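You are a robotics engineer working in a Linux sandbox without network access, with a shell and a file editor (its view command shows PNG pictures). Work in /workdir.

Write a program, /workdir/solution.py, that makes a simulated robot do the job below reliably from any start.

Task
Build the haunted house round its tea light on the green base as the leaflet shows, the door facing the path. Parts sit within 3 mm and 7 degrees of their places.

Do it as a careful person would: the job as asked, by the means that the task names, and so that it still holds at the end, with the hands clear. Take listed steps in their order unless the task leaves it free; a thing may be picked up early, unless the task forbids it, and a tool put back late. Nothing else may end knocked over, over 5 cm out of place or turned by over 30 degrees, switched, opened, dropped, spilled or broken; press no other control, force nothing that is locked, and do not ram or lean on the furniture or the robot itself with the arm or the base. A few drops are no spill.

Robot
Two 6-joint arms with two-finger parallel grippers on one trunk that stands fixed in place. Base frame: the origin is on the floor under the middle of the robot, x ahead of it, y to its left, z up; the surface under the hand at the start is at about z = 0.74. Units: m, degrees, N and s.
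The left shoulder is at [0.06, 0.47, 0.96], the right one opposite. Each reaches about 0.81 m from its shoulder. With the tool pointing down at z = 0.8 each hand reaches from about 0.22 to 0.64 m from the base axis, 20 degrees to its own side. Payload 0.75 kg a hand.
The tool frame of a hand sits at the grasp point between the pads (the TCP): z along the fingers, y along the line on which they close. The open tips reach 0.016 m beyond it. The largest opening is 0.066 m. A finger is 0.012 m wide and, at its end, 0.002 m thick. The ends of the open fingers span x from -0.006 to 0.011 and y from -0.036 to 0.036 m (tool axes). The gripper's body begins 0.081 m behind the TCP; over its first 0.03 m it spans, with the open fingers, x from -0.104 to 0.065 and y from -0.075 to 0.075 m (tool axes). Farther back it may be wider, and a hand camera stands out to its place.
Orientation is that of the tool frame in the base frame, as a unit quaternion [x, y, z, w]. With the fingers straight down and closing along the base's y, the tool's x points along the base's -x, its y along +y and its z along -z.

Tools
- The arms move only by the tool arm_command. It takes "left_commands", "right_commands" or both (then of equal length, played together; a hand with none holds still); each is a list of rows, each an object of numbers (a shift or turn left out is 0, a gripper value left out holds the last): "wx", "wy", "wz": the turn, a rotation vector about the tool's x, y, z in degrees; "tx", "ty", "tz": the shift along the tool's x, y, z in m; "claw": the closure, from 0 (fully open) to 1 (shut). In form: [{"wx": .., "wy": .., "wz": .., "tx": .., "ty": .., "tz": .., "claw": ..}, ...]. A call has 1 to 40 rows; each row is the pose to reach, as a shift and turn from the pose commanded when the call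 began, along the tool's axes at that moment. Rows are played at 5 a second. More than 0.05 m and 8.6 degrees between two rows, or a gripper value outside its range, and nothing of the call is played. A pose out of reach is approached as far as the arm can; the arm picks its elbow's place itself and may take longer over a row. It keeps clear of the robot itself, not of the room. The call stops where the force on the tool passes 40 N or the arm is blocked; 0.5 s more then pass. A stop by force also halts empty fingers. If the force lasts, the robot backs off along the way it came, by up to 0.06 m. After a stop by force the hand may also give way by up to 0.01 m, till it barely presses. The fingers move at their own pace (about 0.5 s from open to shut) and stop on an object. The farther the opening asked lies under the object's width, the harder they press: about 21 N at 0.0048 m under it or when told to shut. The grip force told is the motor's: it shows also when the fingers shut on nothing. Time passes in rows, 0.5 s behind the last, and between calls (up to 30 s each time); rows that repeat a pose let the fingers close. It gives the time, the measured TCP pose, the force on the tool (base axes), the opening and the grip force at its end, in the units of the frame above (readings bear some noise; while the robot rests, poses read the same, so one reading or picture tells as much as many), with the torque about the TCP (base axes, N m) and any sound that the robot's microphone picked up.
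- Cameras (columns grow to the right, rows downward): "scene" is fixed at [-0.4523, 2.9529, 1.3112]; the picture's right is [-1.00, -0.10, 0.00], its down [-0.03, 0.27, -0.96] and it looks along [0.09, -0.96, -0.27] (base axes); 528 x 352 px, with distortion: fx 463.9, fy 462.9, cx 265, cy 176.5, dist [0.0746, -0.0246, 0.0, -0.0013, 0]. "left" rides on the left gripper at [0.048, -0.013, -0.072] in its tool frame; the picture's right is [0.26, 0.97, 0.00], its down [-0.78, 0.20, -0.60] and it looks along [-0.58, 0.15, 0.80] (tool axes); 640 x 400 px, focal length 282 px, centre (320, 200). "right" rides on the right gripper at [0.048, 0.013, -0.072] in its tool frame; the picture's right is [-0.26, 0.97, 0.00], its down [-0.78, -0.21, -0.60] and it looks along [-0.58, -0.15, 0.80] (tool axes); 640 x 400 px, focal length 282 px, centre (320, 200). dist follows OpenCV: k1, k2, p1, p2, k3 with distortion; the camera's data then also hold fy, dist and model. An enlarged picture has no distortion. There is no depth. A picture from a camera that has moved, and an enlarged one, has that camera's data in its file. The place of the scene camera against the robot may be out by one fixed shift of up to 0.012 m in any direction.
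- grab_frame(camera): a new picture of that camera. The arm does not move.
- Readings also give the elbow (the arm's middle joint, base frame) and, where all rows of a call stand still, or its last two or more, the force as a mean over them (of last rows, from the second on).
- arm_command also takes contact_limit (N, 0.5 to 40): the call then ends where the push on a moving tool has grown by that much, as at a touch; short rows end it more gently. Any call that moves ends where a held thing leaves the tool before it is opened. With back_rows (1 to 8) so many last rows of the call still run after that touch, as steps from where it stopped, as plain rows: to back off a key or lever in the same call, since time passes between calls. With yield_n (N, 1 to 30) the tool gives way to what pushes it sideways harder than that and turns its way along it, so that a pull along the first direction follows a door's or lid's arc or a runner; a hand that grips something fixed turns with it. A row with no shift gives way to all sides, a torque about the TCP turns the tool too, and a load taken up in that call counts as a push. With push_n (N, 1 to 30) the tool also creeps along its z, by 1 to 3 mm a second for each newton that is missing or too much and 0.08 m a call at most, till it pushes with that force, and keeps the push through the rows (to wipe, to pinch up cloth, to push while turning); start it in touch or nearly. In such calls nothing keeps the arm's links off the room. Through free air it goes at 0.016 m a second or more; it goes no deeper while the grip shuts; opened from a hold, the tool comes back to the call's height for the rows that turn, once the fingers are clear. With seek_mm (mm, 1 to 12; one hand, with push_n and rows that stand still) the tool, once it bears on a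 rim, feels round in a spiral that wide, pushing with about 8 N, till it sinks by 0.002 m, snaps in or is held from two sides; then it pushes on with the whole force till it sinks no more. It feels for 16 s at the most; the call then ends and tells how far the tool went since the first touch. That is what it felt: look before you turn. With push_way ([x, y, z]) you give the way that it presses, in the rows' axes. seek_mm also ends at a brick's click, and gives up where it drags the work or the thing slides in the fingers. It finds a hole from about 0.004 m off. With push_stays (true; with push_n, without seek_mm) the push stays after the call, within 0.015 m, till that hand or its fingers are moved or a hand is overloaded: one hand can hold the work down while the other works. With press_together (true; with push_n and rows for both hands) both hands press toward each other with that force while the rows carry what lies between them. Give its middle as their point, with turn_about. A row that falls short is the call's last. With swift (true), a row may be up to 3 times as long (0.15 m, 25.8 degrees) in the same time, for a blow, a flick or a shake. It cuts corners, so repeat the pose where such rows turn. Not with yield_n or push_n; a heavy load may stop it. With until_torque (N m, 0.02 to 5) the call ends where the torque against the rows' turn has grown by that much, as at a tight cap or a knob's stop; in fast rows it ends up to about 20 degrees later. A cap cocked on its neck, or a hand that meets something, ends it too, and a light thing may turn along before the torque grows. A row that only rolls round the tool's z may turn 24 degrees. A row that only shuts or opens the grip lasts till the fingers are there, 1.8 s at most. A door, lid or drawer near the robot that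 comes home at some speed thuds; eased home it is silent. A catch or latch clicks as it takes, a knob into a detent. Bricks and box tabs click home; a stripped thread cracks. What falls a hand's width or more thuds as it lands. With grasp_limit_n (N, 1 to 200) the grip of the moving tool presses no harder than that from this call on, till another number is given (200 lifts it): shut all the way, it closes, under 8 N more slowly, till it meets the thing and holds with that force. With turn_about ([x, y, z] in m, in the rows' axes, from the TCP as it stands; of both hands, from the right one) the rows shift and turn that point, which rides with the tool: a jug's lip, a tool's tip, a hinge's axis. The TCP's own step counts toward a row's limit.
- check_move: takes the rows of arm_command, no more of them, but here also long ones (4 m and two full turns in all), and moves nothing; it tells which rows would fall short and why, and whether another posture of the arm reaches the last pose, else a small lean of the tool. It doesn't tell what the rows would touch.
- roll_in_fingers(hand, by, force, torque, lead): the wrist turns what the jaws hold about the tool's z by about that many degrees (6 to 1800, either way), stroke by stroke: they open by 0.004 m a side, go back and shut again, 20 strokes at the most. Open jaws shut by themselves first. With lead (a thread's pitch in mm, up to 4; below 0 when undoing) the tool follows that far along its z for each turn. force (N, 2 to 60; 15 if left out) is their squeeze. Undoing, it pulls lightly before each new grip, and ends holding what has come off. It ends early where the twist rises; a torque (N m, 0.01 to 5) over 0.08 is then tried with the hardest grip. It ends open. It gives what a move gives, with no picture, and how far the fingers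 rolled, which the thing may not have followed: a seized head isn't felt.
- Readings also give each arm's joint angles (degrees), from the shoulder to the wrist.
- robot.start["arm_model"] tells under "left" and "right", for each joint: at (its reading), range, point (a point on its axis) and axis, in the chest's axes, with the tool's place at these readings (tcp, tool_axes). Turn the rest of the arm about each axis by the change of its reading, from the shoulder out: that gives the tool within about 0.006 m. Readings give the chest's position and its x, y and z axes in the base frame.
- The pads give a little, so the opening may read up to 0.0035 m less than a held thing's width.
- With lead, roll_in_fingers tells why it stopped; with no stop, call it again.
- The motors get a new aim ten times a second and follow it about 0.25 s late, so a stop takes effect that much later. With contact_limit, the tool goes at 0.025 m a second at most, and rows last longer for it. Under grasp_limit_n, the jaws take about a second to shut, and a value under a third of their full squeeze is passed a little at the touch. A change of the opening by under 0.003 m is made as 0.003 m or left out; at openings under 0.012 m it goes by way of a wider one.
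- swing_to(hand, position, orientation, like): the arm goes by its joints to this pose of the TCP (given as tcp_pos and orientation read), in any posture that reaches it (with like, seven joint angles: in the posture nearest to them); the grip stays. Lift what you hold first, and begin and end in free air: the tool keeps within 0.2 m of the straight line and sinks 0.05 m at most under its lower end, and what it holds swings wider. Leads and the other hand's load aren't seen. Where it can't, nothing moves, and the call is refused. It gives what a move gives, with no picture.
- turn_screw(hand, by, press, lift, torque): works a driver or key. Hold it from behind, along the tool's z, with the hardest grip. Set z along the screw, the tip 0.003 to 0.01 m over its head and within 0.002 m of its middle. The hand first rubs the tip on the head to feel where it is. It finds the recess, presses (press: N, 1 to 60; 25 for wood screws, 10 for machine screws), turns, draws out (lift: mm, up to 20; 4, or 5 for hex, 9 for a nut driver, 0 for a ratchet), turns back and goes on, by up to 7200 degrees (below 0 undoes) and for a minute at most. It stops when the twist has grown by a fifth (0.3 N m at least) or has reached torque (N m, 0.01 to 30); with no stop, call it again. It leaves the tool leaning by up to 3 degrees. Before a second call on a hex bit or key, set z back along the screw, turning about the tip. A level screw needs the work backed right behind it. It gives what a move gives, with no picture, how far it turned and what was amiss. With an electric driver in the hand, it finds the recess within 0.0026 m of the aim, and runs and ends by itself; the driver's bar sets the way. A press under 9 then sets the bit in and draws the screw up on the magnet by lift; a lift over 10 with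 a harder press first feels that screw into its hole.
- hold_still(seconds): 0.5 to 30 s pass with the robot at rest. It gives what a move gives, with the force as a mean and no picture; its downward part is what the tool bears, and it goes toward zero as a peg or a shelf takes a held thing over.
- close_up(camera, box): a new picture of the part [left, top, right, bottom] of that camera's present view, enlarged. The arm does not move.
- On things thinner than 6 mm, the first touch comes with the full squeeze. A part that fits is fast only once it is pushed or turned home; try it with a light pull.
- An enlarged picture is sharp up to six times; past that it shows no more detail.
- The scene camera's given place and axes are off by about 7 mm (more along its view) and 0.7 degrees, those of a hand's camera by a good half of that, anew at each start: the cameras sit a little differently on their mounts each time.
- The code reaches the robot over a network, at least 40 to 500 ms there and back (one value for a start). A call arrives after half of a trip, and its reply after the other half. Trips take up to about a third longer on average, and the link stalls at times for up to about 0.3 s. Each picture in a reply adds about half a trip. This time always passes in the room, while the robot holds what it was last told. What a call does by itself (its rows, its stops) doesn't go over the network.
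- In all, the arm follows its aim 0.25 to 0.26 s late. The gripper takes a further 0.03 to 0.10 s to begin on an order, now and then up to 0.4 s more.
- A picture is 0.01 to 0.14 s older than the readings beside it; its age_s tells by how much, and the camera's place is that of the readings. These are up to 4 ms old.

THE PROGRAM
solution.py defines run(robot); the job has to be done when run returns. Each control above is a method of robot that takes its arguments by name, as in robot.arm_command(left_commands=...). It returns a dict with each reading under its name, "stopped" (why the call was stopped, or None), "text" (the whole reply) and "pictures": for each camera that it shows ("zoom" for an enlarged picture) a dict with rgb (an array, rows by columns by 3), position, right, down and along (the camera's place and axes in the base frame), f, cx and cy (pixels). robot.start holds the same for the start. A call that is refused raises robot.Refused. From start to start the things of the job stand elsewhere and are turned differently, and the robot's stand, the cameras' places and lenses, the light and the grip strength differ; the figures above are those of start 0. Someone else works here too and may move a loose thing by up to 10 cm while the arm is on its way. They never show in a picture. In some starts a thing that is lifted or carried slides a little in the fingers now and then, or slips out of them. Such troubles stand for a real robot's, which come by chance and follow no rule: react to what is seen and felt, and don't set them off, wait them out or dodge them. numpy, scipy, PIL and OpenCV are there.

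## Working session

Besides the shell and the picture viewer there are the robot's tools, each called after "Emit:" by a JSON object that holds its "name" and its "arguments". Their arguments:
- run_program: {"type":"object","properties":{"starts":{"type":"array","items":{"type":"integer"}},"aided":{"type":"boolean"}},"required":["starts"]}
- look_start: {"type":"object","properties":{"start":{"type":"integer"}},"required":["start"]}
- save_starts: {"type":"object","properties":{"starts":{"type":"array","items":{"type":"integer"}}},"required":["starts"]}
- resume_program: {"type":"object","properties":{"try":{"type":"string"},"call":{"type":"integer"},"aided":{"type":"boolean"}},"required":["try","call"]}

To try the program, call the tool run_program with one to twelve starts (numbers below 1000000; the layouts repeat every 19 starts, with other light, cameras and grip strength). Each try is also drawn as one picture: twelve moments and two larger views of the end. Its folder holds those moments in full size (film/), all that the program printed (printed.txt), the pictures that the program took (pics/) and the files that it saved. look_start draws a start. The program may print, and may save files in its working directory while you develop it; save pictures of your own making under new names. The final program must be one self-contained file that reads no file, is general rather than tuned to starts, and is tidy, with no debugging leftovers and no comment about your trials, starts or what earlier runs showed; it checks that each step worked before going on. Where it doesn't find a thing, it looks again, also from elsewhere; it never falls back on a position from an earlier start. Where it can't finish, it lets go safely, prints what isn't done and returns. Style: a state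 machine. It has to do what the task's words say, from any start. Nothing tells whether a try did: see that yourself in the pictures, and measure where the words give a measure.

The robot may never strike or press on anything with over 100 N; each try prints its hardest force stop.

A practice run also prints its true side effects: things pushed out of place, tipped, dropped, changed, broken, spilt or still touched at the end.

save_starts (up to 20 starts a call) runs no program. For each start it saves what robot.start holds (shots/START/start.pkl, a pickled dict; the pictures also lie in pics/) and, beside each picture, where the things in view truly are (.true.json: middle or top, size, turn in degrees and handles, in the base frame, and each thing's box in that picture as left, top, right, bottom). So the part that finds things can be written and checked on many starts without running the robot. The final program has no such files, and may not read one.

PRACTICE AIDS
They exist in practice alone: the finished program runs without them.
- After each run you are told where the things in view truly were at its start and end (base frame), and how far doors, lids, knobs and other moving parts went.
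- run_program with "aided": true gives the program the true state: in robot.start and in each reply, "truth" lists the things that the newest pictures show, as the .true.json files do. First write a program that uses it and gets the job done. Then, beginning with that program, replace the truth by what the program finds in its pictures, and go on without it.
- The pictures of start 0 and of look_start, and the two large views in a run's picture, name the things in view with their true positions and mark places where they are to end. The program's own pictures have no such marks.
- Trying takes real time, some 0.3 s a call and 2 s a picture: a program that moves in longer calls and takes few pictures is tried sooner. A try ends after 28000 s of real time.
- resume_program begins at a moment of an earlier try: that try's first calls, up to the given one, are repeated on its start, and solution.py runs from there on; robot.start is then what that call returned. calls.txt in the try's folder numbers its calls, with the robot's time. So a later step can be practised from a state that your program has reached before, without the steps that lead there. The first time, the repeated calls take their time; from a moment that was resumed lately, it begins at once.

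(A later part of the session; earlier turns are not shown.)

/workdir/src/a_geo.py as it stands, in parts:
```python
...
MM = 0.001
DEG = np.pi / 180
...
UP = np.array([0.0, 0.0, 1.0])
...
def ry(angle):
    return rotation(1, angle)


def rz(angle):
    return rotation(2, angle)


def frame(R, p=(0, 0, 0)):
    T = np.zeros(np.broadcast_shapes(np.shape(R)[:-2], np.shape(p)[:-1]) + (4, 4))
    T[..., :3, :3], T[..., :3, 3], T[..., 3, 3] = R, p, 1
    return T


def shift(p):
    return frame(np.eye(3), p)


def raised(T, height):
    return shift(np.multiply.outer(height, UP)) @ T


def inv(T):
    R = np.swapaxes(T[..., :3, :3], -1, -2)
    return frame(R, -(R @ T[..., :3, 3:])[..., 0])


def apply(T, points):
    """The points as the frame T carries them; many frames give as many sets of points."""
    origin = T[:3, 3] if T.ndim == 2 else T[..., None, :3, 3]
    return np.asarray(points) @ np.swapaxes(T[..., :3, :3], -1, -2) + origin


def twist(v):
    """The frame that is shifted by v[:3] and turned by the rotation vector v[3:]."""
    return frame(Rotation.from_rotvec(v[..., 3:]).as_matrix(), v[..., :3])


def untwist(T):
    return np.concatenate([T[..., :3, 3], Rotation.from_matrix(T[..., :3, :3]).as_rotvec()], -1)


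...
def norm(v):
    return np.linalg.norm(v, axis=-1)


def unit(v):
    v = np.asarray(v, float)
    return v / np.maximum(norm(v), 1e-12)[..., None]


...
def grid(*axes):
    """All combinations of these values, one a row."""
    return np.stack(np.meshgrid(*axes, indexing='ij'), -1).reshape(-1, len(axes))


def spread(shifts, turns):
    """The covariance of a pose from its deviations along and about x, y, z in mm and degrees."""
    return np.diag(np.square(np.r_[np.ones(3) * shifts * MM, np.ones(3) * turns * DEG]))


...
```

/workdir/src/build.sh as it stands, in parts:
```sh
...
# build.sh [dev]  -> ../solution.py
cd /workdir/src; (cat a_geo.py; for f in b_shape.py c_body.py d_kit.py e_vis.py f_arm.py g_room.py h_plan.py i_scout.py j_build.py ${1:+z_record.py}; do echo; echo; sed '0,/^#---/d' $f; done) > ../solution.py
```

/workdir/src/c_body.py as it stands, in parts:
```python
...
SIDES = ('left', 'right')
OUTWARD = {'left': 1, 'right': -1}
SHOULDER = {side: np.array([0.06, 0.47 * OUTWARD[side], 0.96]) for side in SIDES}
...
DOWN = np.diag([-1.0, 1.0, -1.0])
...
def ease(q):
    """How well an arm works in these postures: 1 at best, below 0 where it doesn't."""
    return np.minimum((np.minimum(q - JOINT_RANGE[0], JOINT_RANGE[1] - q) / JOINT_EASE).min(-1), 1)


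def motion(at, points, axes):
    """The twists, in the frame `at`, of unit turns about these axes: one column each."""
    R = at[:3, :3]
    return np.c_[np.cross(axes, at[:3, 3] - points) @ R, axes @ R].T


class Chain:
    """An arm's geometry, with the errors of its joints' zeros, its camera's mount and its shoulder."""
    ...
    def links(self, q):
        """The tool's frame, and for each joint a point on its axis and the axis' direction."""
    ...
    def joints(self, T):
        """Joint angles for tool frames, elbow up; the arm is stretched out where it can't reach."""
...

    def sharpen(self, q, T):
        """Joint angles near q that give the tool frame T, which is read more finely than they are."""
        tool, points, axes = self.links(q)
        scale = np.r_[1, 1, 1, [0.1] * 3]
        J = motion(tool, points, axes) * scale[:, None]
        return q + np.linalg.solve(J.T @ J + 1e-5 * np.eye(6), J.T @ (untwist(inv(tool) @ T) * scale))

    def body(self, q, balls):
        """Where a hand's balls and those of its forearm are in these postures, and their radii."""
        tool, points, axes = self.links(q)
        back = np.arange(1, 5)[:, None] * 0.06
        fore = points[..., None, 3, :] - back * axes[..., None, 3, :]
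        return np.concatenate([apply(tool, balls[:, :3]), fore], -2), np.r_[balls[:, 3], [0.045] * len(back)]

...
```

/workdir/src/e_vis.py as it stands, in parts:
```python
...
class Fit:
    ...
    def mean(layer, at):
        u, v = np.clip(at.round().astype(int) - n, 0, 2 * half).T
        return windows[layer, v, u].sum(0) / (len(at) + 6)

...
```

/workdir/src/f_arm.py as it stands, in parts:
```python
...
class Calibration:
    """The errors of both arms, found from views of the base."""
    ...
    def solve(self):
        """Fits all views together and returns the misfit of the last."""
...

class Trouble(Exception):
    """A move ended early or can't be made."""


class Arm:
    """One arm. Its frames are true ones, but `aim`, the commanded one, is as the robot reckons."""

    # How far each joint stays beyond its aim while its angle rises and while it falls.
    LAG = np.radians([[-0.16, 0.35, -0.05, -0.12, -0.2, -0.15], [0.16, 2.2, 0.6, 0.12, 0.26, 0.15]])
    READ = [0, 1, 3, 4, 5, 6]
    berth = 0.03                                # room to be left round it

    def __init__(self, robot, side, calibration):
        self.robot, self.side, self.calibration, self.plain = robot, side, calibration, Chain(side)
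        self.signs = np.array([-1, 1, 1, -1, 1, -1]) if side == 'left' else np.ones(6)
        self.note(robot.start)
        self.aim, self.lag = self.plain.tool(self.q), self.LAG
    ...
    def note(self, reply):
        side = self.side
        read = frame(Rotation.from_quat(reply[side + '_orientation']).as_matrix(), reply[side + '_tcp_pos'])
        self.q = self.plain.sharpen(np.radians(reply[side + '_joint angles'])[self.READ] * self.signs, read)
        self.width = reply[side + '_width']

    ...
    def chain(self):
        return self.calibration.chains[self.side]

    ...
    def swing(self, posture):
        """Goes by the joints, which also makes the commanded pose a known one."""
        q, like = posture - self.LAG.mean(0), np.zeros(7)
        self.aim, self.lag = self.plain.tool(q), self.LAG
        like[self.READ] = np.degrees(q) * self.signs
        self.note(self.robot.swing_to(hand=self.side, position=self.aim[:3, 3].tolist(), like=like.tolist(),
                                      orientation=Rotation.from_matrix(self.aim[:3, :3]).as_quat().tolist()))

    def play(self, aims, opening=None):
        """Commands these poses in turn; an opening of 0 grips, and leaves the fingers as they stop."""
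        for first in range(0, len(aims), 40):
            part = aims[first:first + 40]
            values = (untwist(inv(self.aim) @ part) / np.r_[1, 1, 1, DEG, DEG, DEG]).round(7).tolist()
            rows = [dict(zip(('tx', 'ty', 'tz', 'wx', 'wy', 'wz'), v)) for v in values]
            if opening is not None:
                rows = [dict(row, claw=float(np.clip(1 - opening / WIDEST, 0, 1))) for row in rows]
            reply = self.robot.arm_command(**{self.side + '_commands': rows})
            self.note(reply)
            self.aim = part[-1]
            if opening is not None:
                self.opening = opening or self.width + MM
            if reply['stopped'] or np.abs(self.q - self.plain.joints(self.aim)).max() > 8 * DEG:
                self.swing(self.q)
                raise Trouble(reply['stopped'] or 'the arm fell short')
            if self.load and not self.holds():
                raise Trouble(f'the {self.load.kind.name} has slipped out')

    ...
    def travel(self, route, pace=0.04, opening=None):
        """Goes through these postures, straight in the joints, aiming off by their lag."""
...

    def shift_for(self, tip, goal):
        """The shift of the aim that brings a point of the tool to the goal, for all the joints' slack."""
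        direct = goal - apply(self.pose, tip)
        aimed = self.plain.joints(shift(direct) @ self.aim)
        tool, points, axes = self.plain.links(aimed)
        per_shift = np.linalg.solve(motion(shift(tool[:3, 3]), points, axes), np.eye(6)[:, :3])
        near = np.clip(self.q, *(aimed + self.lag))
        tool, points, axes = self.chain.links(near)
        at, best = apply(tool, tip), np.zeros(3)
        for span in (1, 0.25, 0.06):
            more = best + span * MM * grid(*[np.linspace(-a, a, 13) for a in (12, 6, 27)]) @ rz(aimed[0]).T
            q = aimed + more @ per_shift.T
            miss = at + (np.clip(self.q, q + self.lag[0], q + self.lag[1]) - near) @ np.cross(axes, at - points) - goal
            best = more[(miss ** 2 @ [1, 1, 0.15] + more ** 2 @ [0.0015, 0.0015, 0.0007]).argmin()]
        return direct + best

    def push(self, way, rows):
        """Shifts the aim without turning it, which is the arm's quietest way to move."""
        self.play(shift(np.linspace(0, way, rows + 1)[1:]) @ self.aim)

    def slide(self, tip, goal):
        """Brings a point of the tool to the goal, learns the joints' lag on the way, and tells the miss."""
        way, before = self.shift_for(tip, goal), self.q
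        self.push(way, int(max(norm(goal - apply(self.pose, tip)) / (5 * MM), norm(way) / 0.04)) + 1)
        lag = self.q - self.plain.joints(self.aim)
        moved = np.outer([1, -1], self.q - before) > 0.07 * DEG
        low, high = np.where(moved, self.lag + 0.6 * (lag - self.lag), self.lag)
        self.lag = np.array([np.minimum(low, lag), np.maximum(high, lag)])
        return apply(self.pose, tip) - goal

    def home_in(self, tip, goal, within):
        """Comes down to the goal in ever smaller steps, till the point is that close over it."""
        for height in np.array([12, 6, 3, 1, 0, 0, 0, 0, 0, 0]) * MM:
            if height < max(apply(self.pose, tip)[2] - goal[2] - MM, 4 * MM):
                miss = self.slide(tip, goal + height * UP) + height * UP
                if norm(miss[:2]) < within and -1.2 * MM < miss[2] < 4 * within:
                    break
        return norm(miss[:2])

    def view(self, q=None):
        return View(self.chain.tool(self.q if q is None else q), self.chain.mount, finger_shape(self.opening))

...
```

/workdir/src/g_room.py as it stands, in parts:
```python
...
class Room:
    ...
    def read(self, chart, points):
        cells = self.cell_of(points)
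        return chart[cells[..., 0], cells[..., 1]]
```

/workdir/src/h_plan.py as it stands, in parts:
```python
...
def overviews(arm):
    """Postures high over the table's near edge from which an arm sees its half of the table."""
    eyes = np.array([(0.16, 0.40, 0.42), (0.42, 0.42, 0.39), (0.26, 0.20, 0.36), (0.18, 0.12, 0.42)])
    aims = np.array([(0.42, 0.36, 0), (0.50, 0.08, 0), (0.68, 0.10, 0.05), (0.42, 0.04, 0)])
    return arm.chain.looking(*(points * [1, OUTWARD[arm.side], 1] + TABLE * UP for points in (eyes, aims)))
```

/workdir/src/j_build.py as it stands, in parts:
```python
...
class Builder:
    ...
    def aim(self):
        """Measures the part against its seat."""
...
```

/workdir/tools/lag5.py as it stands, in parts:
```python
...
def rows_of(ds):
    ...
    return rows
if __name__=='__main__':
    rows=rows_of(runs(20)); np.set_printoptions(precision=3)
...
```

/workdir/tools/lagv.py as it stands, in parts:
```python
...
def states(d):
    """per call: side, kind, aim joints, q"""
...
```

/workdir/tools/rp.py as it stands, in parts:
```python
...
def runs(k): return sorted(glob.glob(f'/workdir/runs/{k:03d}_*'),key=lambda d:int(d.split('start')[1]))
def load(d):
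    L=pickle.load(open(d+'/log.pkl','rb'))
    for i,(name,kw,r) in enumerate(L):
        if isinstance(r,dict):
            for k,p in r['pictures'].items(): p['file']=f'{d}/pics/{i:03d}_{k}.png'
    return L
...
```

```bash
cd /workdir/tools; cat > lag6.py <<'E'
from lag5 import *
rows=rows_of(runs(20)); np.set_printoptions(precision=2)
E0=np.array([[-.14,.3,-.05,-.15,-.21,-.16],[.13,2.5,.76,.16,.21,.16]])
out=[]
for r in rows:
    if r['F'][2]>3: continue
    eng=(np.abs(r['dq'])>0.25)&(r['dq']*r['da']>0)
    edge=np.where(r['dq']>0,E0[0],E0[1]); edge[1]=(0.0+0.75*r['r'] if r['dq'][1]>0 else 5.0*r['r'])
    r['res']=np.where(eng,r['lag']-edge,np.nan)
R=np.array([r['res'] for r in rows if 'res' in r and not np.isnan(r['res']).any() and r['k']=='turn'])
print(len(R),R.mean(0),R.std(0)); print(np.corrcoef(R.T))
C=[]
for r in rows:
    if 'res' in r and not np.isnan(r['res']).any() and r['k']=='turn' and r['dq'][1]>0:
        c=Chain(r['s']); t,p,a=c.links(r['q']*DEG); C.append(motion(frame(rz(r['q'][0]*DEG),t[:3,3]),p,a)@r['res']*DEG/np.r_[MM,MM,MM,DEG,DEG,DEG])
C=np.array(C); print(len(C),C.mean(0),C.std(0)); print(np.corrcoef(C.T))
for sg in(1,-1):
    X=np.array([[1,r['r'],r['held'],r['lag'][1]] for r in rows if 'res' in r and not np.isnan(r['res'][1]) and r['dq'][1]*sg>0]); b=np.linalg.lstsq(X[:,:3],X[:,3],rcond=None)[0]; print('shoulder',sg,len(X),b,np.std(X[:,3]-X[:,:3]@b))
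# persistence: residual change between successive calls in which a joint stays engaged the same way
for j in range(6):
  for kind in('shift','turn'):
    d=[];n=[]
    for a,b in zip(rows,rows[1:]):
        if a['s']==b['s'] and a['d']==b['d'] and b['k']==kind and a['F'][2]<3 and b['F'][2]<3 and a['dq'][j]*b['dq'][j]>0.02 and a['da'][j]*b['da'][j]>0 and a['da'][j]*a['dq'][j]>0: d.append(b['lag'][j]-a['lag'][j]); n.append(norm(b['dp']))
    d=np.array(d);n=np.array(n)
    print(j,kind,len(d),'%.2f'%d.std(),'| small steps',(n<6).sum(),'%.2f'%(d[n<6].std() if (n<6).any() else 0))
E
python lag6.py
```

```text
180 [ 0.   -0.28  0.    0.02 -0.02 -0.02] [0.19 0.6  0.26 0.24 0.21 0.26]
[[ 1.    0.05 -0.06 -0.42 -0.06  0.59]
 [ 0.05  1.   -0.21 -0.05 -0.02  0.08]
 [-0.06 -0.21  1.   -0.   -0.53  0.07]
 [-0.42 -0.05 -0.    1.    0.05 -0.4 ]
 [-0.06 -0.02 -0.53  0.05  1.   -0.05]
 [ 0.59  0.08  0.07 -0.4  -0.05  1.  ]]
100 [ 0.04  0.13  0.57  0.01 -0.12  0.03] [1.05 1.03 1.38 0.23 0.24 0.19]
[[ 1.    0.22  0.52 -0.06 -0.57  0.22]
 [ 0.22  1.    0.21  0.32 -0.1   0.37]
 [ 0.52  0.21  1.    0.01 -0.72  0.12]
 [-0.06  0.32  0.01  1.    0.08 -0.22]
 [-0.57 -0.1  -0.72  0.08  1.   -0.07]
 [ 0.22  0.37  0.12 -0.22 -0.07  1.  ]]
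shoulder 1 343 [-0.44  1.45  0.04] 0.15705541772850717
shoulder -1 237 [ 0.13  4.45 -0.04] 0.6261799267763426
0 shift 5 0.07 | small steps 5 0.07
0 turn 34 0.18 | small steps 1 0.00
1 shift 197 0.11 | small steps 134 0.10
1 turn 96 0.64 | small steps 23 0.09
2 shift 130 0.17 | small steps 76 0.16
2 turn 117 0.34 | small steps 26 0.23
3 shift 42 0.08 | small steps 19 0.09
3 turn 90 0.25 | small steps 22 0.19
4 shift 184 0.11 | small steps 120 0.10
4 turn 134 0.29 | small steps 30 0.26
5 shift 68 0.12 | small steps 41 0.12
5 turn 101 0.24 | small steps 13 0.23
```

```bash
cd /workdir/dev; for f in e8.py e9.py e10.py; do echo "## $f"; cat $f | cut -c1-200 | head -40; done; cat ld.py | head -20; ls ../runs/016_start3 ../runs/017_start3
```

```text
## e8.py
ERR=[-0.00107, 0.00057, 0.00142, 0.01744, 0.00688, 0.04579, -0.00013, 0.00209, -0.00151, -0.00193, 0.00583, 0.0006, 0.00404, 0.00339, -0.00798, 0.01142, -0.01399, -0.04717, -0.00217, -0.00301, 0.00302
PARK={'left':pose([0.35,0.45,1.0],0),'right':pose([0.35,-0.45,1.0],0)}
# name, arm, centre xy, top z, azimuth of tool, depth of tips, opening, length beyond tcp, zoom
JOBS=[('door','left',(0.301,0.228),0.808,-73,0.022,0.02,0.058,2.8),('light','left',(0.216,0.388),0.758,-30,0.013,0.055,0.021,4.5),
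      ('stone','right',(0.2388,-0.170),0.788,106,0.02,0.024,0.04,4.5),('tree','right',(0.298,-0.165),0.812,106,0.036,0.024,0.048,3.3),
      ('bat','right',(0.322,-0.247),0.806,106,0.028,0.024,0.05,3.3),('post','right',(0.348,-0.129),0.82,16,0.03,0.03,0.062,3.3)]
def shows(h):
    k=1 if h=='left' else -1
    return [pose([0.42,0.1*k,0.98],-90*k,85,r) for r in (0,-90*k)]+[pose([0.42,0.1*k,0.98],-75*k,45,-90*k),pose([0.42,0.1*k,0.98],-90*k,0,90*k)]
def watch(h):
    k=1 if h=='left' else -1
    return campose('right' if h=='left' else 'left',[0.42,0.06*k,0.96],0.24,70*k,12,0,120)

def insert(a,tip,goal,rim,name):
    n,e=a.home_in(tip,goal+[0,0,rim+0.0015]); print(name,'hover',n,(e/MM).round(1))
    a.play([shift(z=-0.002*(i+1))@a.aim for i in range(2)],None,'entry')
    for k in range(8):
        e=apply(a.tool(),tip)-goal; print('  ',(e/MM).round(1),a.force)
        if e[2]<rim-0.002: break
        a.slide(tip,goal+[0,0,e[2]-0.0012],tag='feel')
    a.slide(tip,goal-[0,0,0.002],0.003,'deep'); e=apply(a.tool(),tip)-goal; print('  end',(e/MM).round(1),a.force)
def run(robot):
    cal=Calibration(); cal.errors=np.array(ERR)
    for h in PARK: ARMS[h]=Arm(robot,h,cal); ARMS[h].swing(PARK[h])
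    last=None; O=np.zeros(3)
    for name,h,xy,top,az,depth,opening,length,k in JOBS:
        a=ARMS[h]; b=ARMS['right' if h=='left' else 'left']
        if h!=last: a.go(PARK[h]); b.go(PARK[b.side],0)
        last=h
        G=pose([*xy,top-depth+0.0164],az,-25 if name=='light' else 0); up=lambda z:shift(z=z)@G
        if name=='light': G=pose([xy[0]+0.003,xy[1]-0.002,0.762],-30,-20)
        a.go(up(0.13),1-opening/0.066); a.go(up(depth+0.04))
        n,e=a.home_in(O,up(depth+0.004)[:3,3],0.8*MM)
        a.picture(G[:3,3]-[0,0,0.03],2,name+' before')
        n,e=a.home_in(O,G[:3,3],0.7*MM); print(name,'down',n,(e/MM).round(1))
        a.grip(0); G2=a.tool(); print(name,'width',a.width,((G2[:3,3]-G[:3,3])/MM).round(1))
        a.slide(O,up(0.016)[:3,3]); a.slide(O,up(0.13)[:3,3],0.02); print(name,'width',a.width)
        a.picture(apply(a.tool(),[0,0,length/2]),2,name+' held')
        a.go(pose([0.42,0.15 if h=='left' else -0.15,0.98],-45 if h=='left' else 45))
        b.go(watch(h))
## e9.py
def run(robot):
    cal=Calibration()
    for h in ('left','right'): ARMS[h]=Arm(robot,h,cal); ARMS[h].trim=np.zeros(6)
    ARMS['right'].swing(pose([0.35,-0.45,1.0],0)); ARMS['left'].swing(pose([0.35,0.45,1.0],0))
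    rng=np.random.default_rng(1)
    for h,T in (('left',pose([0.33,0.05,0.92],-55,10)),('right',pose([0.33,-0.2,0.90],45,0,60))):
        a=ARMS[h]; a.go(T); q0=a.qaim.copy()
        for k in range(6): a.play([q0],tag='still')
        amp=np.array([1,2,1.4,1.4,1.4,1.4])*DEG
        for k in range(50):
            tri=2/np.pi*np.arcsin(np.sin(2*np.pi*k/40))
            a.play([q0+amp*tri*[1,1,-1,1,-1,1]],tag='tri')
        for k in range(6): a.play([a.qaim],tag='still')
        for k in range(30):
            a.play([q0+amp*rng.uniform(-1,1,6)],tag='jump')
        for k in range(15):
            a.play(list(np.linspace(a.qaim,q0+amp*rng.uniform(-1.5,1.5,6),7)[1:]),tag='ramp')
        a.go(pose([0.35,0.45 if h=='left' else -0.45,1.0],0))
    dump()
## e10.py
def run(robot):
    cal=Calibration()
    for h in ('left','right'): ARMS[h]=Arm(robot,h,cal); ARMS[h].trim=np.zeros(6)
    ARMS['right'].swing(pose([0.35,-0.45,1.0],0)); ARMS['left'].swing(pose([0.35,0.45,1.0],0))
    a=ARMS['left']; a.go(pose([0.33,0.05,0.95],-55,10)); q0=a.qaim.copy()
    if abs(robot.start['left_tcp_pos'][0]-0.3472)<1e-3:
        d=np.array([1,1,-1,1,-1,1])*DEG
        for s,n in ((0.02,1),(0.06,1),(0.2,1),(0.2,8),(0.6,1),(0.6,8),(0.6,24)):
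            a.play(list(np.linspace(a.qaim,q0-7*d,5)[1:])); a.play(list(np.linspace(a.qaim,q0-4*d,5)[1:]))
            for k in range(14): a.play(list(np.linspace(a.qaim,a.qaim+s*d,n+1)[1:]),tag=f'{s}x{n}')
    else:
        for s,n in ((0.1,1),(0.3,1),(1,1),(1,8),(3,1),(3,8),(3,24)):
            T=pose([0.33,0.05,0.95],-55,10); a.go(shift(z=0.03)@T); a.line(T)
            for k in range(14): a.play([a.joints(shift(z=-s*MM*(k+(i+1)/n))@T) for i in range(n)],tag=f'{s}x{n}')
    dump()
from util import *
def loadlog(d):
    L=pickle.load(open(d+'/log.pkl','rb'))
    fs=[f for f in sorted(glob.glob(d+'/pics/*.png')) if not os.path.basename(f).startswith('000')]
    E=[e for e in L if e.get('pic')]
    for e,f in zip(E,fs): e['file']=f
    return L,E
../runs/016_start3:
calls.txt
film
film.png
log.pkl
pics
printed.txt
solution.py

../runs/017_start3:
calls.txt
film
film.png
log.pkl
pics
printed.txt
solution.py
```

```bash
cd /workdir/src; cat > exp.sh <<'E'
#!/bin/bash
# exp.sh file.py -> ../solution.py = all modules + experiment + recorder
cd /workdir/src; (cat a_geo.py; for f in b_shape.py c_body.py d_kit.py e_vis.py f_arm.py g_room.py h_plan.py i_scout.py j_build.py $1 z_record.py; do echo; echo; sed '0,/^#---/d' $f; done) > ../solution.py
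E
chmod +x exp.sh
python - <<'E'
import re
s=open('c_body.py').read()
old=s[s.index("    def sharpen"):s.index("    def body")]
new='''    def sharpen(self, q, T):
        """The joint angles that agree best with their readings q and with the tool frame read, T."""
        tool, points, axes = self.links(q)
        J, doubt = motion(tool, points, axes), spread(0.13, 0.055)
        return q + J.T @ np.linalg.solve(J @ J.T + doubt / (0.03 * DEG) ** 2, untwist(inv(tool) @ T))

'''
open('c_body.py','w').write(s.replace(old,new))
E
cat > x_noise.py <<'E'
#---
def run(robot):
    cal = Calibration(); arms = [Arm(robot, s, cal) for s in SIDES]
    for a in arms: a.swing(overviews(a)[0])
    for a in arms:
        k = OUTWARD[a.side]; at = np.array([0.27, 0.0 * k, 0.89]); out = unit((at - SHOULDER[a.side]) * [1, 1, 0]); side = np.cross(UP, out)
        T = frame(rz(np.arctan2(out[1], out[0])) @ ry(-15 * DEG) @ DOWN, at)
        d = unit(-UP - 0.45 * out + 0.6 * side)
        for s, n, still in ((0.3, 1, 0), (1, 1, 0), (1, 4, 0), (1, 1, 3), (3, 1, 0), (3, 4, 0)):
            a.travel([a.chain.joints(shift(-0.03 * d) @ T)]); a.travel([a.chain.joints(shift(-0.012 * d) @ T)]); a.push(0.012 * d, 4)
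            for i in range(14):
                a.play(shift(np.r_[np.linspace(0, s * MM * d, n + 1)[1:], np.tile(s * MM * d, (still, 1))]) @ a.aim)
            for i in range(4): a.play(a.aim[None])
        a.travel([overviews(a)[0]])
E
./exp.sh x_noise.py
```

```text
(no output)
```

Emit:
{"name": "run_program", "arguments": {"starts": [3,9]}}

```text
start 3: the program ran to its end; ended at 329 s after 256 calls; force stops 0; side effects: none; picture: runs/021_start3/film.png
truly, at the start (base frame, m): graveyard base middle [0.329, 0.126, 0.749], turned 114.0 degrees; battery tea light middle [0.372, 0.426, 0.758], turned 29.0 degrees; window wall middle [0.385, 0.33, 0.776], turned -75.0 degrees; window wall middle [0.354, 0.322, 0.776], turned -75.0 degrees; window wall middle [0.323, 0.314, 0.776], turned -75.0 degrees; door wall middle [0.292, 0.305, 0.776], turned -75.0 degrees; grooved corner post middle [0.502, -0.065, 0.782], turned -95.0 degrees; grooved corner post middle [0.499, -0.109, 0.782], turned -95.0 degrees; grooved corner post middle [0.495, -0.153, 0.782], turned -95.0 degrees; grooved corner post middle [0.492, -0.196, 0.782], turned -95.0 degrees; upper storey middle [0.535, 0.275, 0.768], turned 171.0 degrees; slate roof middle [0.582, 0.422, 0.758], turned -11.0 degrees; chimney middle [0.286, -0.175, 0.756], turned -170.0 degrees; roof bat middle [0.436, -0.166, 0.775], turned -95.0 degrees; gravestone middle [0.386, -0.067, 0.766], turned -95.0 degrees; dead tree middle [0.443, -0.081, 0.778], turned -95.0 degrees
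truly, at the end (base frame, m): graveyard base middle [0.329, 0.126, 0.749], turned 114.0 degrees; battery tea light middle [0.372, 0.426, 0.758], turned 29.0 degrees; window wall middle [0.385, 0.33, 0.776], turned -75.0 degrees; window wall middle [0.354, 0.322, 0.776], turned -75.0 degrees; window wall middle [0.323, 0.314, 0.776], turned -75.0 degrees; door wall middle [0.292, 0.305, 0.776], turned -75.0 degrees; grooved corner post middle [0.502, -0.065, 0.782], turned -95.0 degrees; grooved corner post middle [0.499, -0.109, 0.782], turned -95.0 degrees; grooved corner post middle [0.495, -0.153, 0.782], turned -95.0 degrees; grooved corner post middle [0.492, -0.196, 0.782], turned -95.0 degrees; upper storey middle [0.535, 0.275, 0.768], turned 171.0 degrees; slate roof middle [0.582, 0.422, 0.758], turned -11.0 degrees; chimney middle [0.286, -0.175, 0.756], turned -170.0 degrees; roof bat middle [0.436, -0.166, 0.775], turned -95.0 degrees; gravestone middle [0.386, -0.067, 0.766], turned -95.0 degrees; dead tree middle [0.443, -0.081, 0.778], turned -95.0 degrees

start 9: the program ran to its end; ended at 306 s after 256 calls; force stops 0; side effects: none; picture: runs/021_start9/film.png
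truly, at the start (base frame, m): graveyard base middle [0.306, 0.062, 0.749], turned -9.0 degrees; window wall middle [0.393, 0.256, 0.776], turned -73.0 degrees; window wall middle [0.362, 0.247, 0.776], turned -73.0 degrees; window wall middle [0.332, 0.238, 0.776], turned -73.0 degrees; door wall middle [0.301, 0.228, 0.776], turned -73.0 degrees; grooved corner post middle [0.348, -0.129, 0.782], turned -74.0 degrees; grooved corner post middle [0.36, -0.171, 0.782], turned -74.0 degrees; grooved corner post middle [0.372, -0.213, 0.782], turned -74.0 degrees; grooved corner post middle [0.384, -0.256, 0.782], turned -74.0 degrees; upper storey middle [0.536, 0.28, 0.768], turned -168.0 degrees; slate roof middle [0.476, 0.389, 0.758], turned 2.0 degrees; chimney middle [0.445, 0.025, 0.756], turned -144.0 degrees; roof bat middle [0.322, -0.247, 0.775], turned -74.0 degrees; dead tree middle [0.298, -0.165, 0.778], turned -74.0 degrees; post holder middle [0.31, -0.208, 0.747], turned -74.0 degrees; wall holder middle [0.347, 0.242, 0.747], turned -73.0 degrees
truly, at the end (base frame, m): graveyard base middle [0.306, 0.062, 0.749], turned -9.0 degrees; window wall middle [0.393, 0.256, 0.776], turned -73.0 degrees; window wall middle [0.362, 0.247, 0.776], turned -73.0 degrees; window wall middle [0.332, 0.238, 0.776], turned -73.0 degrees; door wall middle [0.301, 0.228, 0.776], turned -73.0 degrees; grooved corner post middle [0.348, -0.129, 0.782], turned -74.0 degrees; grooved corner post middle [0.36, -0.171, 0.782], turned -74.0 degrees; grooved corner post middle [0.372, -0.213, 0.782], turned -74.0 degrees; grooved corner post middle [0.384, -0.256, 0.782], turned -74.0 degrees; upper storey middle [0.536, 0.28, 0.768], turned -168.0 degrees; slate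 roof middle [0.476, 0.389, 0.758], turned 2.0 degrees; chimney middle [0.445, 0.025, 0.756], turned -144.0 degrees; chimney middle [0.309, -0.072, 0.756], turned 13.0 degrees; roof bat middle [0.322, -0.247, 0.775], turned -74.0 degrees; gravestone middle [0.239, -0.172, 0.766], turned -74.0 degrees; dead tree middle [0.298, -0.165, 0.778], turned -74.0 degrees
```

```bash
cd /workdir/tools; cat > lag7.py <<'E'
from lagv import *
np.set_printoptions(precision=2)
res={}
for d in runs(21):
    S=states(d); I=sorted(S); k=2
    for arm in range(2):
        for name in ('0.3x1','1x1','1x4','1x1+3','3x1','3x4'):
            seq=[S[i] for i in I[k:k+21]]; k+=21; c=Chain(seq[0][0])
            lag=np.array([(q-aj)/DEG for s,_,aj,q,*_ in seq]); err=np.array([rz(-q[0])@(c.tool(q)[:3,3]-aim[:3,3])*1000 for s,_,aj,q,aim,*_ in seq])
            res.setdefault(name,[]).append((lag,err))
        k+=1
for name,v in res.items():
    L=np.array([a for a,b in v]); E=np.array([b for a,b in v])
    print(name,'step sd lag',np.diff(L[:,3:17],axis=1).std((0,1)),'tcp',np.diff(E[:,3:17],axis=1).std((0,1)),'| within sd',L[:,3:17].std(1).mean(0),E[:,3:17].std(1).mean(0),'| null',np.diff(E[:,16:],axis=1).std((0,1)),np.diff(E[:,16:],axis=1).mean((0,1)))
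for name in('1x1','3x1'):
  for L,E in res[name][:2]:
    print(name); print(np.c_[L,E][1:].T)
E
python lag7.py
```

```text
0.3x1 step sd lag [0.03 0.03 0.08 0.06 0.07 0.06] tcp [0.24 0.22 0.36] | within sd [0.05 0.09 0.09 0.06 0.08 0.08] [0.31 0.29 0.7 ] | null [0.08 0.08 0.13] [-0.07  0.07 -0.02]
1x1 step sd lag [0.05 0.03 0.12 0.04 0.1  0.07] tcp [0.45 0.37 0.57] | within sd [0.04 0.07 0.12 0.03 0.09 0.06] [0.46 0.33 0.8 ] | null [0.11 0.11 0.16] [-0.16  0.08 -0.1 ]
1x4 step sd lag [0.05 0.02 0.11 0.04 0.1  0.08] tcp [0.43 0.41 0.58] | within sd [0.04 0.14 0.1  0.03 0.07 0.06] [0.44 0.34 1.37] | null [0.13 0.05 0.06] [-0.11  0.07 -0.03]
1x1+3 step sd lag [0.05 0.03 0.11 0.04 0.1  0.07] tcp [0.42 0.38 0.59] | within sd [0.05 0.09 0.14 0.05 0.1  0.09] [0.59 0.38 1.3 ] | null [0.14 0.06 0.14] [-0.1   0.05 -0.12]
3x1 step sd lag [0.07 0.03 0.15 0.04 0.1  0.1 ] tcp [0.68 0.54 0.82] | within sd [0.07 0.13 0.13 0.04 0.08 0.13] [0.61 0.61 1.49] | null [0.12 0.08 0.11] [-0.14  0.07 -0.1 ]
3x4 step sd lag [0.09 0.03 0.18 0.05 0.13 0.12] tcp [0.78 0.7  0.96] | within sd [0.06 0.15 0.13 0.03 0.09 0.08] [0.58 0.45 1.82] | null [0.09 0.06 0.19] [-0.15  0.06 -0.17]
1x1
[[-0.16 -0.16 -0.18 -0.17 -0.21 -0.16 -0.12 -0.1  -0.07 -0.13 -0.18 -0.1  -0.11 -0.08 -0.12 -0.16 -0.11 -0.09 -0.08 -0.07]
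 [ 0.48  0.61  0.6   0.59  0.62  0.64  0.66  0.66  0.67  0.64  0.67  0.68  0.68  0.7   0.68  0.67  0.67  0.69  0.7   0.68]
 [ 0.04 -0.04 -0.13  0.   -0.12 -0.08 -0.03  0.09  0.14  0.27  0.23  0.13  0.11  0.24  0.17  0.18  0.29  0.3   0.32  0.38]
 [-0.07 -0.04  0.01  0.01  0.02 -0.04 -0.02 -0.01 -0.07 -0.06 -0.04 -0.03 -0.01 -0.07 -0.06 -0.   -0.05 -0.04 -0.04 -0.04]
 [ 0.39  0.47  0.51  0.28  0.45  0.41  0.37  0.24  0.21  0.19  0.17  0.19  0.3   0.24  0.31  0.26  0.17  0.16  0.17  0.14]
 [-0.06 -0.07 -0.14 -0.11 -0.1  -0.04 -0.01 -0.    0.06 -0.04 -0.11  0.01 -0.05 -0.02 -0.01 -0.04  0.02  0.02  0.02  0.02]
 [-2.   -2.08 -1.76 -1.68 -1.63 -1.73 -1.94 -2.21 -2.37 -3.03 -2.74 -2.28 -2.59 -3.12 -2.92 -2.84 -3.15 -3.23 -3.35 -3.62]
 [-1.65 -1.52 -1.63 -1.56 -1.83 -1.54 -1.18 -0.88 -0.8  -1.31 -1.69 -1.01 -1.03 -0.91 -1.23 -1.44 -1.08 -0.87 -0.8  -0.73]
 [-4.93 -5.63 -5.12 -5.53 -5.31 -5.64 -6.08 -6.7  -6.96 -7.45 -7.41 -6.92 -6.97 -7.77 -7.22 -7.21 -7.72 -7.96 -8.14 -8.34]]
1x1
[[ -0.29  -0.31  -0.26  -0.31  -0.27  -0.25  -0.23  -0.22  -0.24  -0.26  -0.26  -0.28  -0.26  -0.28  -0.18  -0.18  -0.16  -0.18  -0.17  -0.17]
 [  2.43   2.57   2.5    2.43   2.41   2.39   2.39   2.36   2.33   2.33   2.33   2.27   2.25   2.23   2.22   2.23   2.17   2.16   2.13   2.13]
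 [ -0.47  -0.36  -0.16  -0.21  -0.21  -0.18  -0.27  -0.31   0.01   0.07  -0.03  -0.11  -0.08  -0.16  -0.12  -0.26  -0.17  -0.16  -0.1   -0.09]
 [  0.38   0.35   0.38   0.41   0.34   0.36   0.39   0.34   0.36   0.38   0.39   0.41   0.35   0.37   0.32   0.33   0.31   0.3    0.31   0.31]
 [  0.61   0.54   0.5    0.58   0.54   0.41   0.48   0.46   0.31   0.21   0.35   0.5    0.5    0.55   0.33   0.42   0.4    0.41   0.39   0.39]
 [ -0.44  -0.48  -0.45  -0.52  -0.49  -0.36  -0.42  -0.39  -0.46  -0.44  -0.42  -0.41  -0.48  -0.47  -0.32  -0.3   -0.33  -0.34  -0.34  -0.34]
 [ -1.75  -2.61  -3.5   -3.48  -3.33  -3.06  -2.84  -2.56  -3.77  -3.81  -3.8   -3.76  -3.95  -3.68  -3.17  -2.7   -3.08  -3.16  -3.38  -3.45]
 [ -1.55  -1.87  -1.33  -1.69  -1.51  -1.26  -1.01  -1.09  -1.21  -1.32  -1.29  -1.46  -1.4   -1.56  -0.76  -0.78  -0.65  -0.79  -0.75  -0.71]
 [-19.93 -21.59 -22.04 -21.22 -20.96 -20.8  -20.33 -19.83 -21.23 -21.48 -21.05 -20.15 -20.1  -19.5  -19.44 -18.76 -18.74 -18.76 -18.8  -18.82]]
3x1
[[ -0.25  -0.12  -0.18  -0.13  -0.18  -0.27  -0.2   -0.29  -0.22  -0.21  -0.3   -0.18  -0.21  -0.37  -0.24  -0.28  -0.27  -0.26  -0.24  -0.23]
 [  2.51   2.58   2.54   2.47   2.47   2.43   2.37   2.37   2.34   2.31   2.24   2.19   2.17   2.1    2.04   1.96   1.95   1.93   1.93   1.92]
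 [  0.42   0.36   0.41   0.43   0.29   0.34   0.19   0.15   0.06   0.2    0.1    0.25   0.25   0.02   0.2   -0.16  -0.15  -0.08  -0.08  -0.09]
 [  0.08   0.18   0.22   0.21   0.2    0.26   0.23   0.29   0.18   0.16   0.18   0.15   0.1    0.2    0.1    0.18   0.19   0.19   0.12   0.12]
 [  0.08   0.06  -0.04  -0.01   0.17   0.05   0.18   0.15   0.14  -0.04   0.03   0.03  -0.08   0.03  -0.06   0.2    0.21   0.19   0.19   0.19]
 [ -0.04   0.13   0.1    0.09   0.06  -0.07  -0.01  -0.07   0.01  -0.22  -0.43  -0.28  -0.36  -0.6   -0.36  -0.41  -0.41  -0.41  -0.4   -0.39]
 [ -4.76  -4.93  -4.97  -5.23  -5.17  -5.07  -4.68  -4.46  -3.98  -4.27  -3.88  -4.77  -4.47  -3.43  -4.23  -2.89  -2.99  -3.25  -3.32  -3.19]
 [ -2.05  -0.59  -0.99  -0.62  -1.12  -1.71  -1.18  -1.83  -1.48  -1.45  -2.2   -1.23  -1.62  -2.74  -1.81  -1.99  -1.92  -1.85  -1.86  -1.76]
 [-25.27 -25.29 -25.13 -24.62 -23.92 -23.61 -22.33 -22.01 -21.24 -21.52 -20.37 -20.74 -20.43 -18.54 -18.93 -16.46 -16.48 -16.6  -16.69 -16.51]]
3x1
[[ -0.18  -0.09  -0.17  -0.12  -0.13  -0.11  -0.23  -0.28  -0.28  -0.27  -0.29  -0.23  -0.19  -0.32  -0.22  -0.26  -0.25  -0.25  -0.24  -0.23]
 [  2.53   2.59   2.49   2.47   2.45   2.44   2.44   2.43   2.38   2.35   2.31   2.28   2.23   2.16   2.11   2.07   2.07   2.05   2.05   2.01]
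 [  0.26   0.07   0.08   0.18   0.     0.1    0.3   -0.12   0.09   0.11  -0.08   0.13   0.26   0.13  -0.1   -0.12  -0.1   -0.04  -0.03   0.02]
 [  0.3    0.29   0.35   0.33   0.31   0.26   0.32   0.33   0.38   0.36   0.34   0.33   0.34   0.34   0.32   0.32   0.32   0.3    0.31   0.31]
 [ -0.2   -0.04   0.03  -0.02   0.08  -0.1   -0.21  -0.02  -0.14  -0.13  -0.04  -0.16  -0.27  -0.19  -0.07  -0.03  -0.02  -0.03  -0.03   0.01]
 [ -0.44  -0.35  -0.39  -0.42  -0.44  -0.38  -0.51  -0.63  -0.58  -0.53  -0.56  -0.51  -0.54  -0.68  -0.52  -0.57  -0.57  -0.57  -0.57  -0.57]
 [ -2.98  -3.04  -3.3   -3.81  -3.19  -3.27  -4.1   -2.44  -3.3   -3.49  -2.75  -3.58  -4.03  -3.51  -2.53  -2.56  -2.71  -2.97  -3.07  -3.43]
 [ -0.79  -0.02  -0.61  -0.22  -0.37  -0.29  -1.19  -1.65  -1.53  -1.45  -1.68  -1.17  -0.85  -1.92  -1.17  -1.47  -1.46  -1.43  -1.31  -1.27]
 [-24.26 -23.67 -22.88 -23.14 -22.05 -22.33 -23.21 -20.94 -21.49 -21.33 -19.99 -20.68 -20.84 -19.57 -17.87 -17.42 -17.6  -17.66 -17.75 -17.76]]
```

```bash
cd /workdir/src; python - <<'E'
s=open('f_arm.py').read()
old=s[s.index("    def shift_for"):s.index("    def view(self")]
new='''    def shift_for(self, tip, goal):
        """The shift of the aim that is likeliest to bring a point of the tool to the goal, given
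        the joints' slack, and that the arm strays the more the farther its aim is shifted."""
        best = goal - apply(self.pose, tip)
        aimed = self.plain.joints(shift(best) @ self.aim)
        tool, points, axes = self.plain.links(aimed)
        per_shift = np.linalg.solve(motion(shift(tool[:3, 3]), points, axes), np.eye(6)[:, :3]).T
        offset, near, heading = aimed - best @ per_shift, np.clip(self.q, *(aimed + self.lag)), rz(aimed[0]).T
        tool, points, axes = self.chain.links(near)
        at = apply(tool, tip)
        for span in (1, 0.25, 0.06):
            ways = best + span * MM * grid(*[np.linspace(-a, a, 11) for a in (10, 4, 25)]) @ heading
            strays = np.sqrt((0.3 * MM + 0.3 * np.minimum(norm(ways), 8 * MM)) * MM)
            q = offset + (ways + strays[:, None] * np.r_[heading, -heading][:, None]) @ per_shift
            miss = at + (np.clip(self.q, q + self.lag[0], q + self.lag[1]) - near) @ np.cross(axes, at - points) - goal
            best = ways[((miss ** 2 @ [1, 1, 0.4]).mean(0) + 0.01 * MM * norm(ways)).argmin()]
        return best

    def push(self, way, rows):
        """Shifts the aim without turning it, which is the arm's quietest way to move."""
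        self.play(shift(np.linspace(0, way, rows + 1)[1:]) @ self.aim)

    def slide(self, tip, goal):
        """Brings a point of the tool to the goal, learns the joints' lag on the way, and tells the miss."""
        way, before = self.shift_for(tip, goal), self.q
        self.push(way, int(max(norm(goal - apply(self.pose, tip)) / (5 * MM), norm(way) / 0.04)) + 1)
        lag, moved = self.q - self.plain.joints(self.aim), self.q - before
        edge = np.where(moved > 0, *self.lag)
        self.lag = self.lag + np.where(np.abs(moved) > 0.08 * DEG, GAIN * (lag - edge), 0)
        self.lag = self.lag + lag - np.clip(lag, *self.lag)
        return apply(self.pose, tip) - goal

    def home_in(self, tip, goal, within):
        """Comes down to the goal in ever smaller steps, till the point is that close over it."""
        for _ in range(12):
            miss = apply(self.pose, tip) - goal
            if norm(miss[:2]) < within and abs(miss[2]) < 1.2 * MM:
                break
            self.slide(tip, goal + max(min(0.45 * miss[2] - MM, 10 * MM), 0) * UP)

'''
s=s.replace(old,new).replace("class Trouble","GAIN=0.8\nclass Trouble")
s=s.replace("[[-0.16, 0.35, -0.05, -0.12, -0.2, -0.15], [0.16, 2.2, 0.6, 0.12, 0.26, 0.15]]","[[-0.14, 0.35, -0.05, -0.15, -0.21, -0.16], [0.14, 2.4, 0.75, 0.15, 0.21, 0.16]]")
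open('f_arm.py','w').write(s)
E
cat > ../tools/armsim.py <<'E'
"""a stochastic model of the arm for tuning the fine moves"""
from rp import *
import f_arm as M
from f_arm import *
ST=pickle.load(open('/workdir/shots/0/start.pkl','rb'))
class Fake:
    start=ST
    def __init__(s,rng,side='right'):
        s.rng,s.side,s.c=rng,side,Chain(side); s.n=np.zeros(3); s.r=np.zeros(3); s.calls=0; s.path=[]
        mid=np.radians([0,1.4,.35,0,0,0]); half=np.radians([.14,1.05,.41,.15,.21,.16])*rng.uniform(.8,1.25,6); s.E=np.array([mid-half,mid+half])
    def reply(s):
        T=s.c.tool(s.q); T=T@twist(s.rng.normal(size=6)*np.r_[[.12*MM]*3,[.045*DEG]*3]); j=np.zeros(7); j[Arm.READ]=np.degrees(s.q).round(1)
        return {s.side+'_orientation':Rotation.from_matrix(T[:3,:3]).as_quat().round(3),s.side+'_tcp_pos':T[:3,3].round(4),s.side+'_joint angles':j,s.side+'_width':0.016,'stopped':None}
    def swing_to(s,position,orientation,**k):
        s.aim=frame(Rotation.from_quat(orientation).as_matrix(),position); s.q=s.c.joints(s.aim)+s.E.mean(0); return s.reply()
    def arm_command(s,**k):
        V=np.array([[w[a] for a in('tx','ty','tz','wx','wy','wz')] for w in k[s.side+'_commands']])*np.r_[1,1,1,DEG,DEG,DEG]; s.calls+=1
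        base=s.aim; P=np.zeros(6)
        for v in V:
            n=4; d=norm((v-P)[:3])/n; dr=norm((v-P)[3:])/n
            for T in base@twist(np.linspace(P,v,n+1)[1:]):
                a=np.exp(-d/.010); s.n=a*s.n+np.sqrt(1-a*a)*.8*MM*s.rng.normal(size=3)
                a=np.exp(-dr/(.5*DEG)); s.r=a*s.r+np.sqrt(1-a*a)*.22*DEG*s.rng.normal(size=3)
                j=s.c.joints(shift(s.n)@T@twist(np.r_[0,0,0,s.r])); s.q=np.clip(s.q,j+s.E[0],j+s.E[1]); s.path.append(s.q)
            P=v
        s.aim=base@twist(V[-1]); s.q=s.q+0.04*np.clip(j+s.E.mean(0)-s.q,-.5*DEG,.5*DEG); s.path.append(s.q)
        return s.reply()
def trial(seed,proc):
    rng=np.random.default_rng(seed); R=Fake(rng); a=Arm(R,'right',Calibration())
    while 1:
        az=rng.uniform(.6,1.3); r=rng.uniform(.42,.62); goal=np.r_[SHOULDER['right'][:2]+r*np.array([np.cos(az),np.sin(az)]),rng.choice([.754,.754,.754,.82,.87,.9])]
        L=rng.uniform(.01,.06); Rr=rz(rng.uniform(0,6.3))@ry(rng.choice([0,10,20,30])*DEG)@DOWN; T=frame(Rr,goal+L*UP); tip=apply(inv(T),goal)
        if ease(a.chain.joints(raised(T,np.array([0,.04])))).min()>.5: break
    a.swing(a.chain.joints(raised(T,.06))); a.travel(a.chain.joints(raised(T,np.array([.03])))+rng.normal(size=6)*.004); R.calls=0
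    a.travel(a.chain.joints(raised(T,np.array([.024,.014]))),.008); R.path=[]
    proc(a,tip,goal)
    P=apply(R.c.tool(np.array(R.path)),tip[None])[:,0]-goal; k=np.argmax(P[:,2]<0); w=P[k-1,2]/(P[k-1,2]-P[k,2]); X=P[k-1]+w*(P[k]-P[k-1])
    return np.r_[X[:2]*1000,P[-1]*1000,R.calls]
def score(name,proc,n=150):
    X=np.array([trial(s,proc) for s in range(n)]); e=np.abs(X[:,:2]).max(1)
    print(name,'cross rms %.2f  >1.0 %.3f >1.3 %.3f max %.1f | end rms %.2f z %.1f+-%.1f | calls %.1f max %d'%(np.sqrt((X[:,:2]**2).mean()),(e>1).mean(),(e>1.3).mean(),e.max(),np.sqrt((X[:,2:4]**2).mean()),X[:,4].mean(),X[:,4].std(),X[:,5].mean(),X[:,5].max()),flush=True)
def old(a,tip,goal): a.home_in(tip,goal+2.5*MM*UP,.45*MM); a.push(-.016*UP,6)
def stepwise(hover,within,step):
    def proc(a,tip,goal):
        a.home_in(tip,goal+hover*MM*UP,within*MM)
        for _ in range(6):
            h=apply(a.pose,tip)[2]-goal[2]
            if h<-1.2*MM: break
            a.slide(tip,goal+(h-step*MM)*UP)
    return proc
if __name__=='__main__':
    score('old',old)
    for p in((2,.6,1.5),(2,.6,3),(1.5,.7,2),(2,1,1.5)): score(str(p),stepwise(*p))
E
cd ../tools; time python armsim.py
```

```text
old cross rms 1.15  >1.0 0.473 >1.3 0.360 max 4.6 | end rms 1.46 z -9.5+-3.1 | calls 6.7 max 14
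(2, 0.6, 1.5) cross rms 0.53  >1.0 0.100 >1.3 0.033 max 2.9 | end rms 0.56 z -1.6+-1.3 | calls 8.8 max 19
(2, 0.6, 3) cross rms 0.74  >1.0 0.213 >1.3 0.140 max 3.2 | end rms 0.72 z -2.8+-1.0 | calls 6.7 max 15
(1.5, 0.7, 2) cross rms 0.63  >1.0 0.160 >1.3 0.067 max 3.1 | end rms 0.66 z -2.2+-1.0 | calls 7.5 max 19
(2, 1, 1.5) cross rms 0.55  >1.0 0.127 >1.3 0.053 max 2.9 | end rms 0.63 z -1.7+-1.3 | calls 7.9 max 14
real	0m26.852s
user	0m27.085s
sys	0m0.108s
```

```bash
cd /workdir/tools; cat > t10.py <<'E'
from armsim import *
def careful(step,within,lim):
    def proc(a,tip,goal):
        for _ in range(25):
            m=apply(a.pose,tip)-goal; h=m[2]
            if h<-1.2*MM: break
            z=min(h-step*MM,0.55*h,12*MM) if norm(m[:2])<within*MM or h<0 else max(min(h-step*MM,0.55*h,12*MM),min(h,lim*MM))
            a.slide(tip,goal+z*UP)
    return proc
if __name__=='__main__':
  for p in((1,.7,2),(1.3,.7,2),(1.3,.7,1),(1.3,9,1),(1.3,.5,1.5),(.8,.8,1.5)): score(str(p),careful(*p),200)
  for g in(.5,1): M.GAIN=g; score('gain %s'%g,careful(1.3,.7,2),200)
E
time python t10.py
```

```text
(1, 0.7, 2) cross rms 0.47  >1.0 0.070 >1.3 0.045 max 2.6 | end rms 0.41 z -1.4+-0.7 | calls 15.6 max 26
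(1.3, 0.7, 2) cross rms 0.51  >1.0 0.085 >1.3 0.060 max 2.6 | end rms 0.60 z -1.7+-0.8 | calls 12.1 max 26
(1.3, 0.7, 1) cross rms 0.50  >1.0 0.070 >1.3 0.040 max 2.8 | end rms 0.64 z -1.8+-0.7 | calls 11.5 max 26
(1.3, 9, 1) cross rms 0.50  >1.0 0.085 >1.3 0.035 max 2.2 | end rms 0.57 z -1.8+-0.6 | calls 10.3 max 26
(1.3, 0.5, 1.5) cross rms 0.49  >1.0 0.085 >1.3 0.050 max 2.6 | end rms 0.53 z -1.7+-0.8 | calls 13.1 max 26
(0.8, 0.8, 1.5) cross rms 0.46  >1.0 0.060 >1.3 0.040 max 2.6 | end rms 0.42 z -1.2+-0.8 | calls 17.3 max 26
gain 0.5 cross rms 0.46  >1.0 0.050 >1.3 0.040 max 2.0 | end rms 0.51 z -1.8+-0.7 | calls 11.3 max 26
gain 1 cross rms 0.55  >1.0 0.095 >1.3 0.055 max 3.7 | end rms 0.64 z -1.6+-0.6 | calls 12.5 max 26
real	1m30.863s
user	1m31.179s
sys	0m0.040s
```

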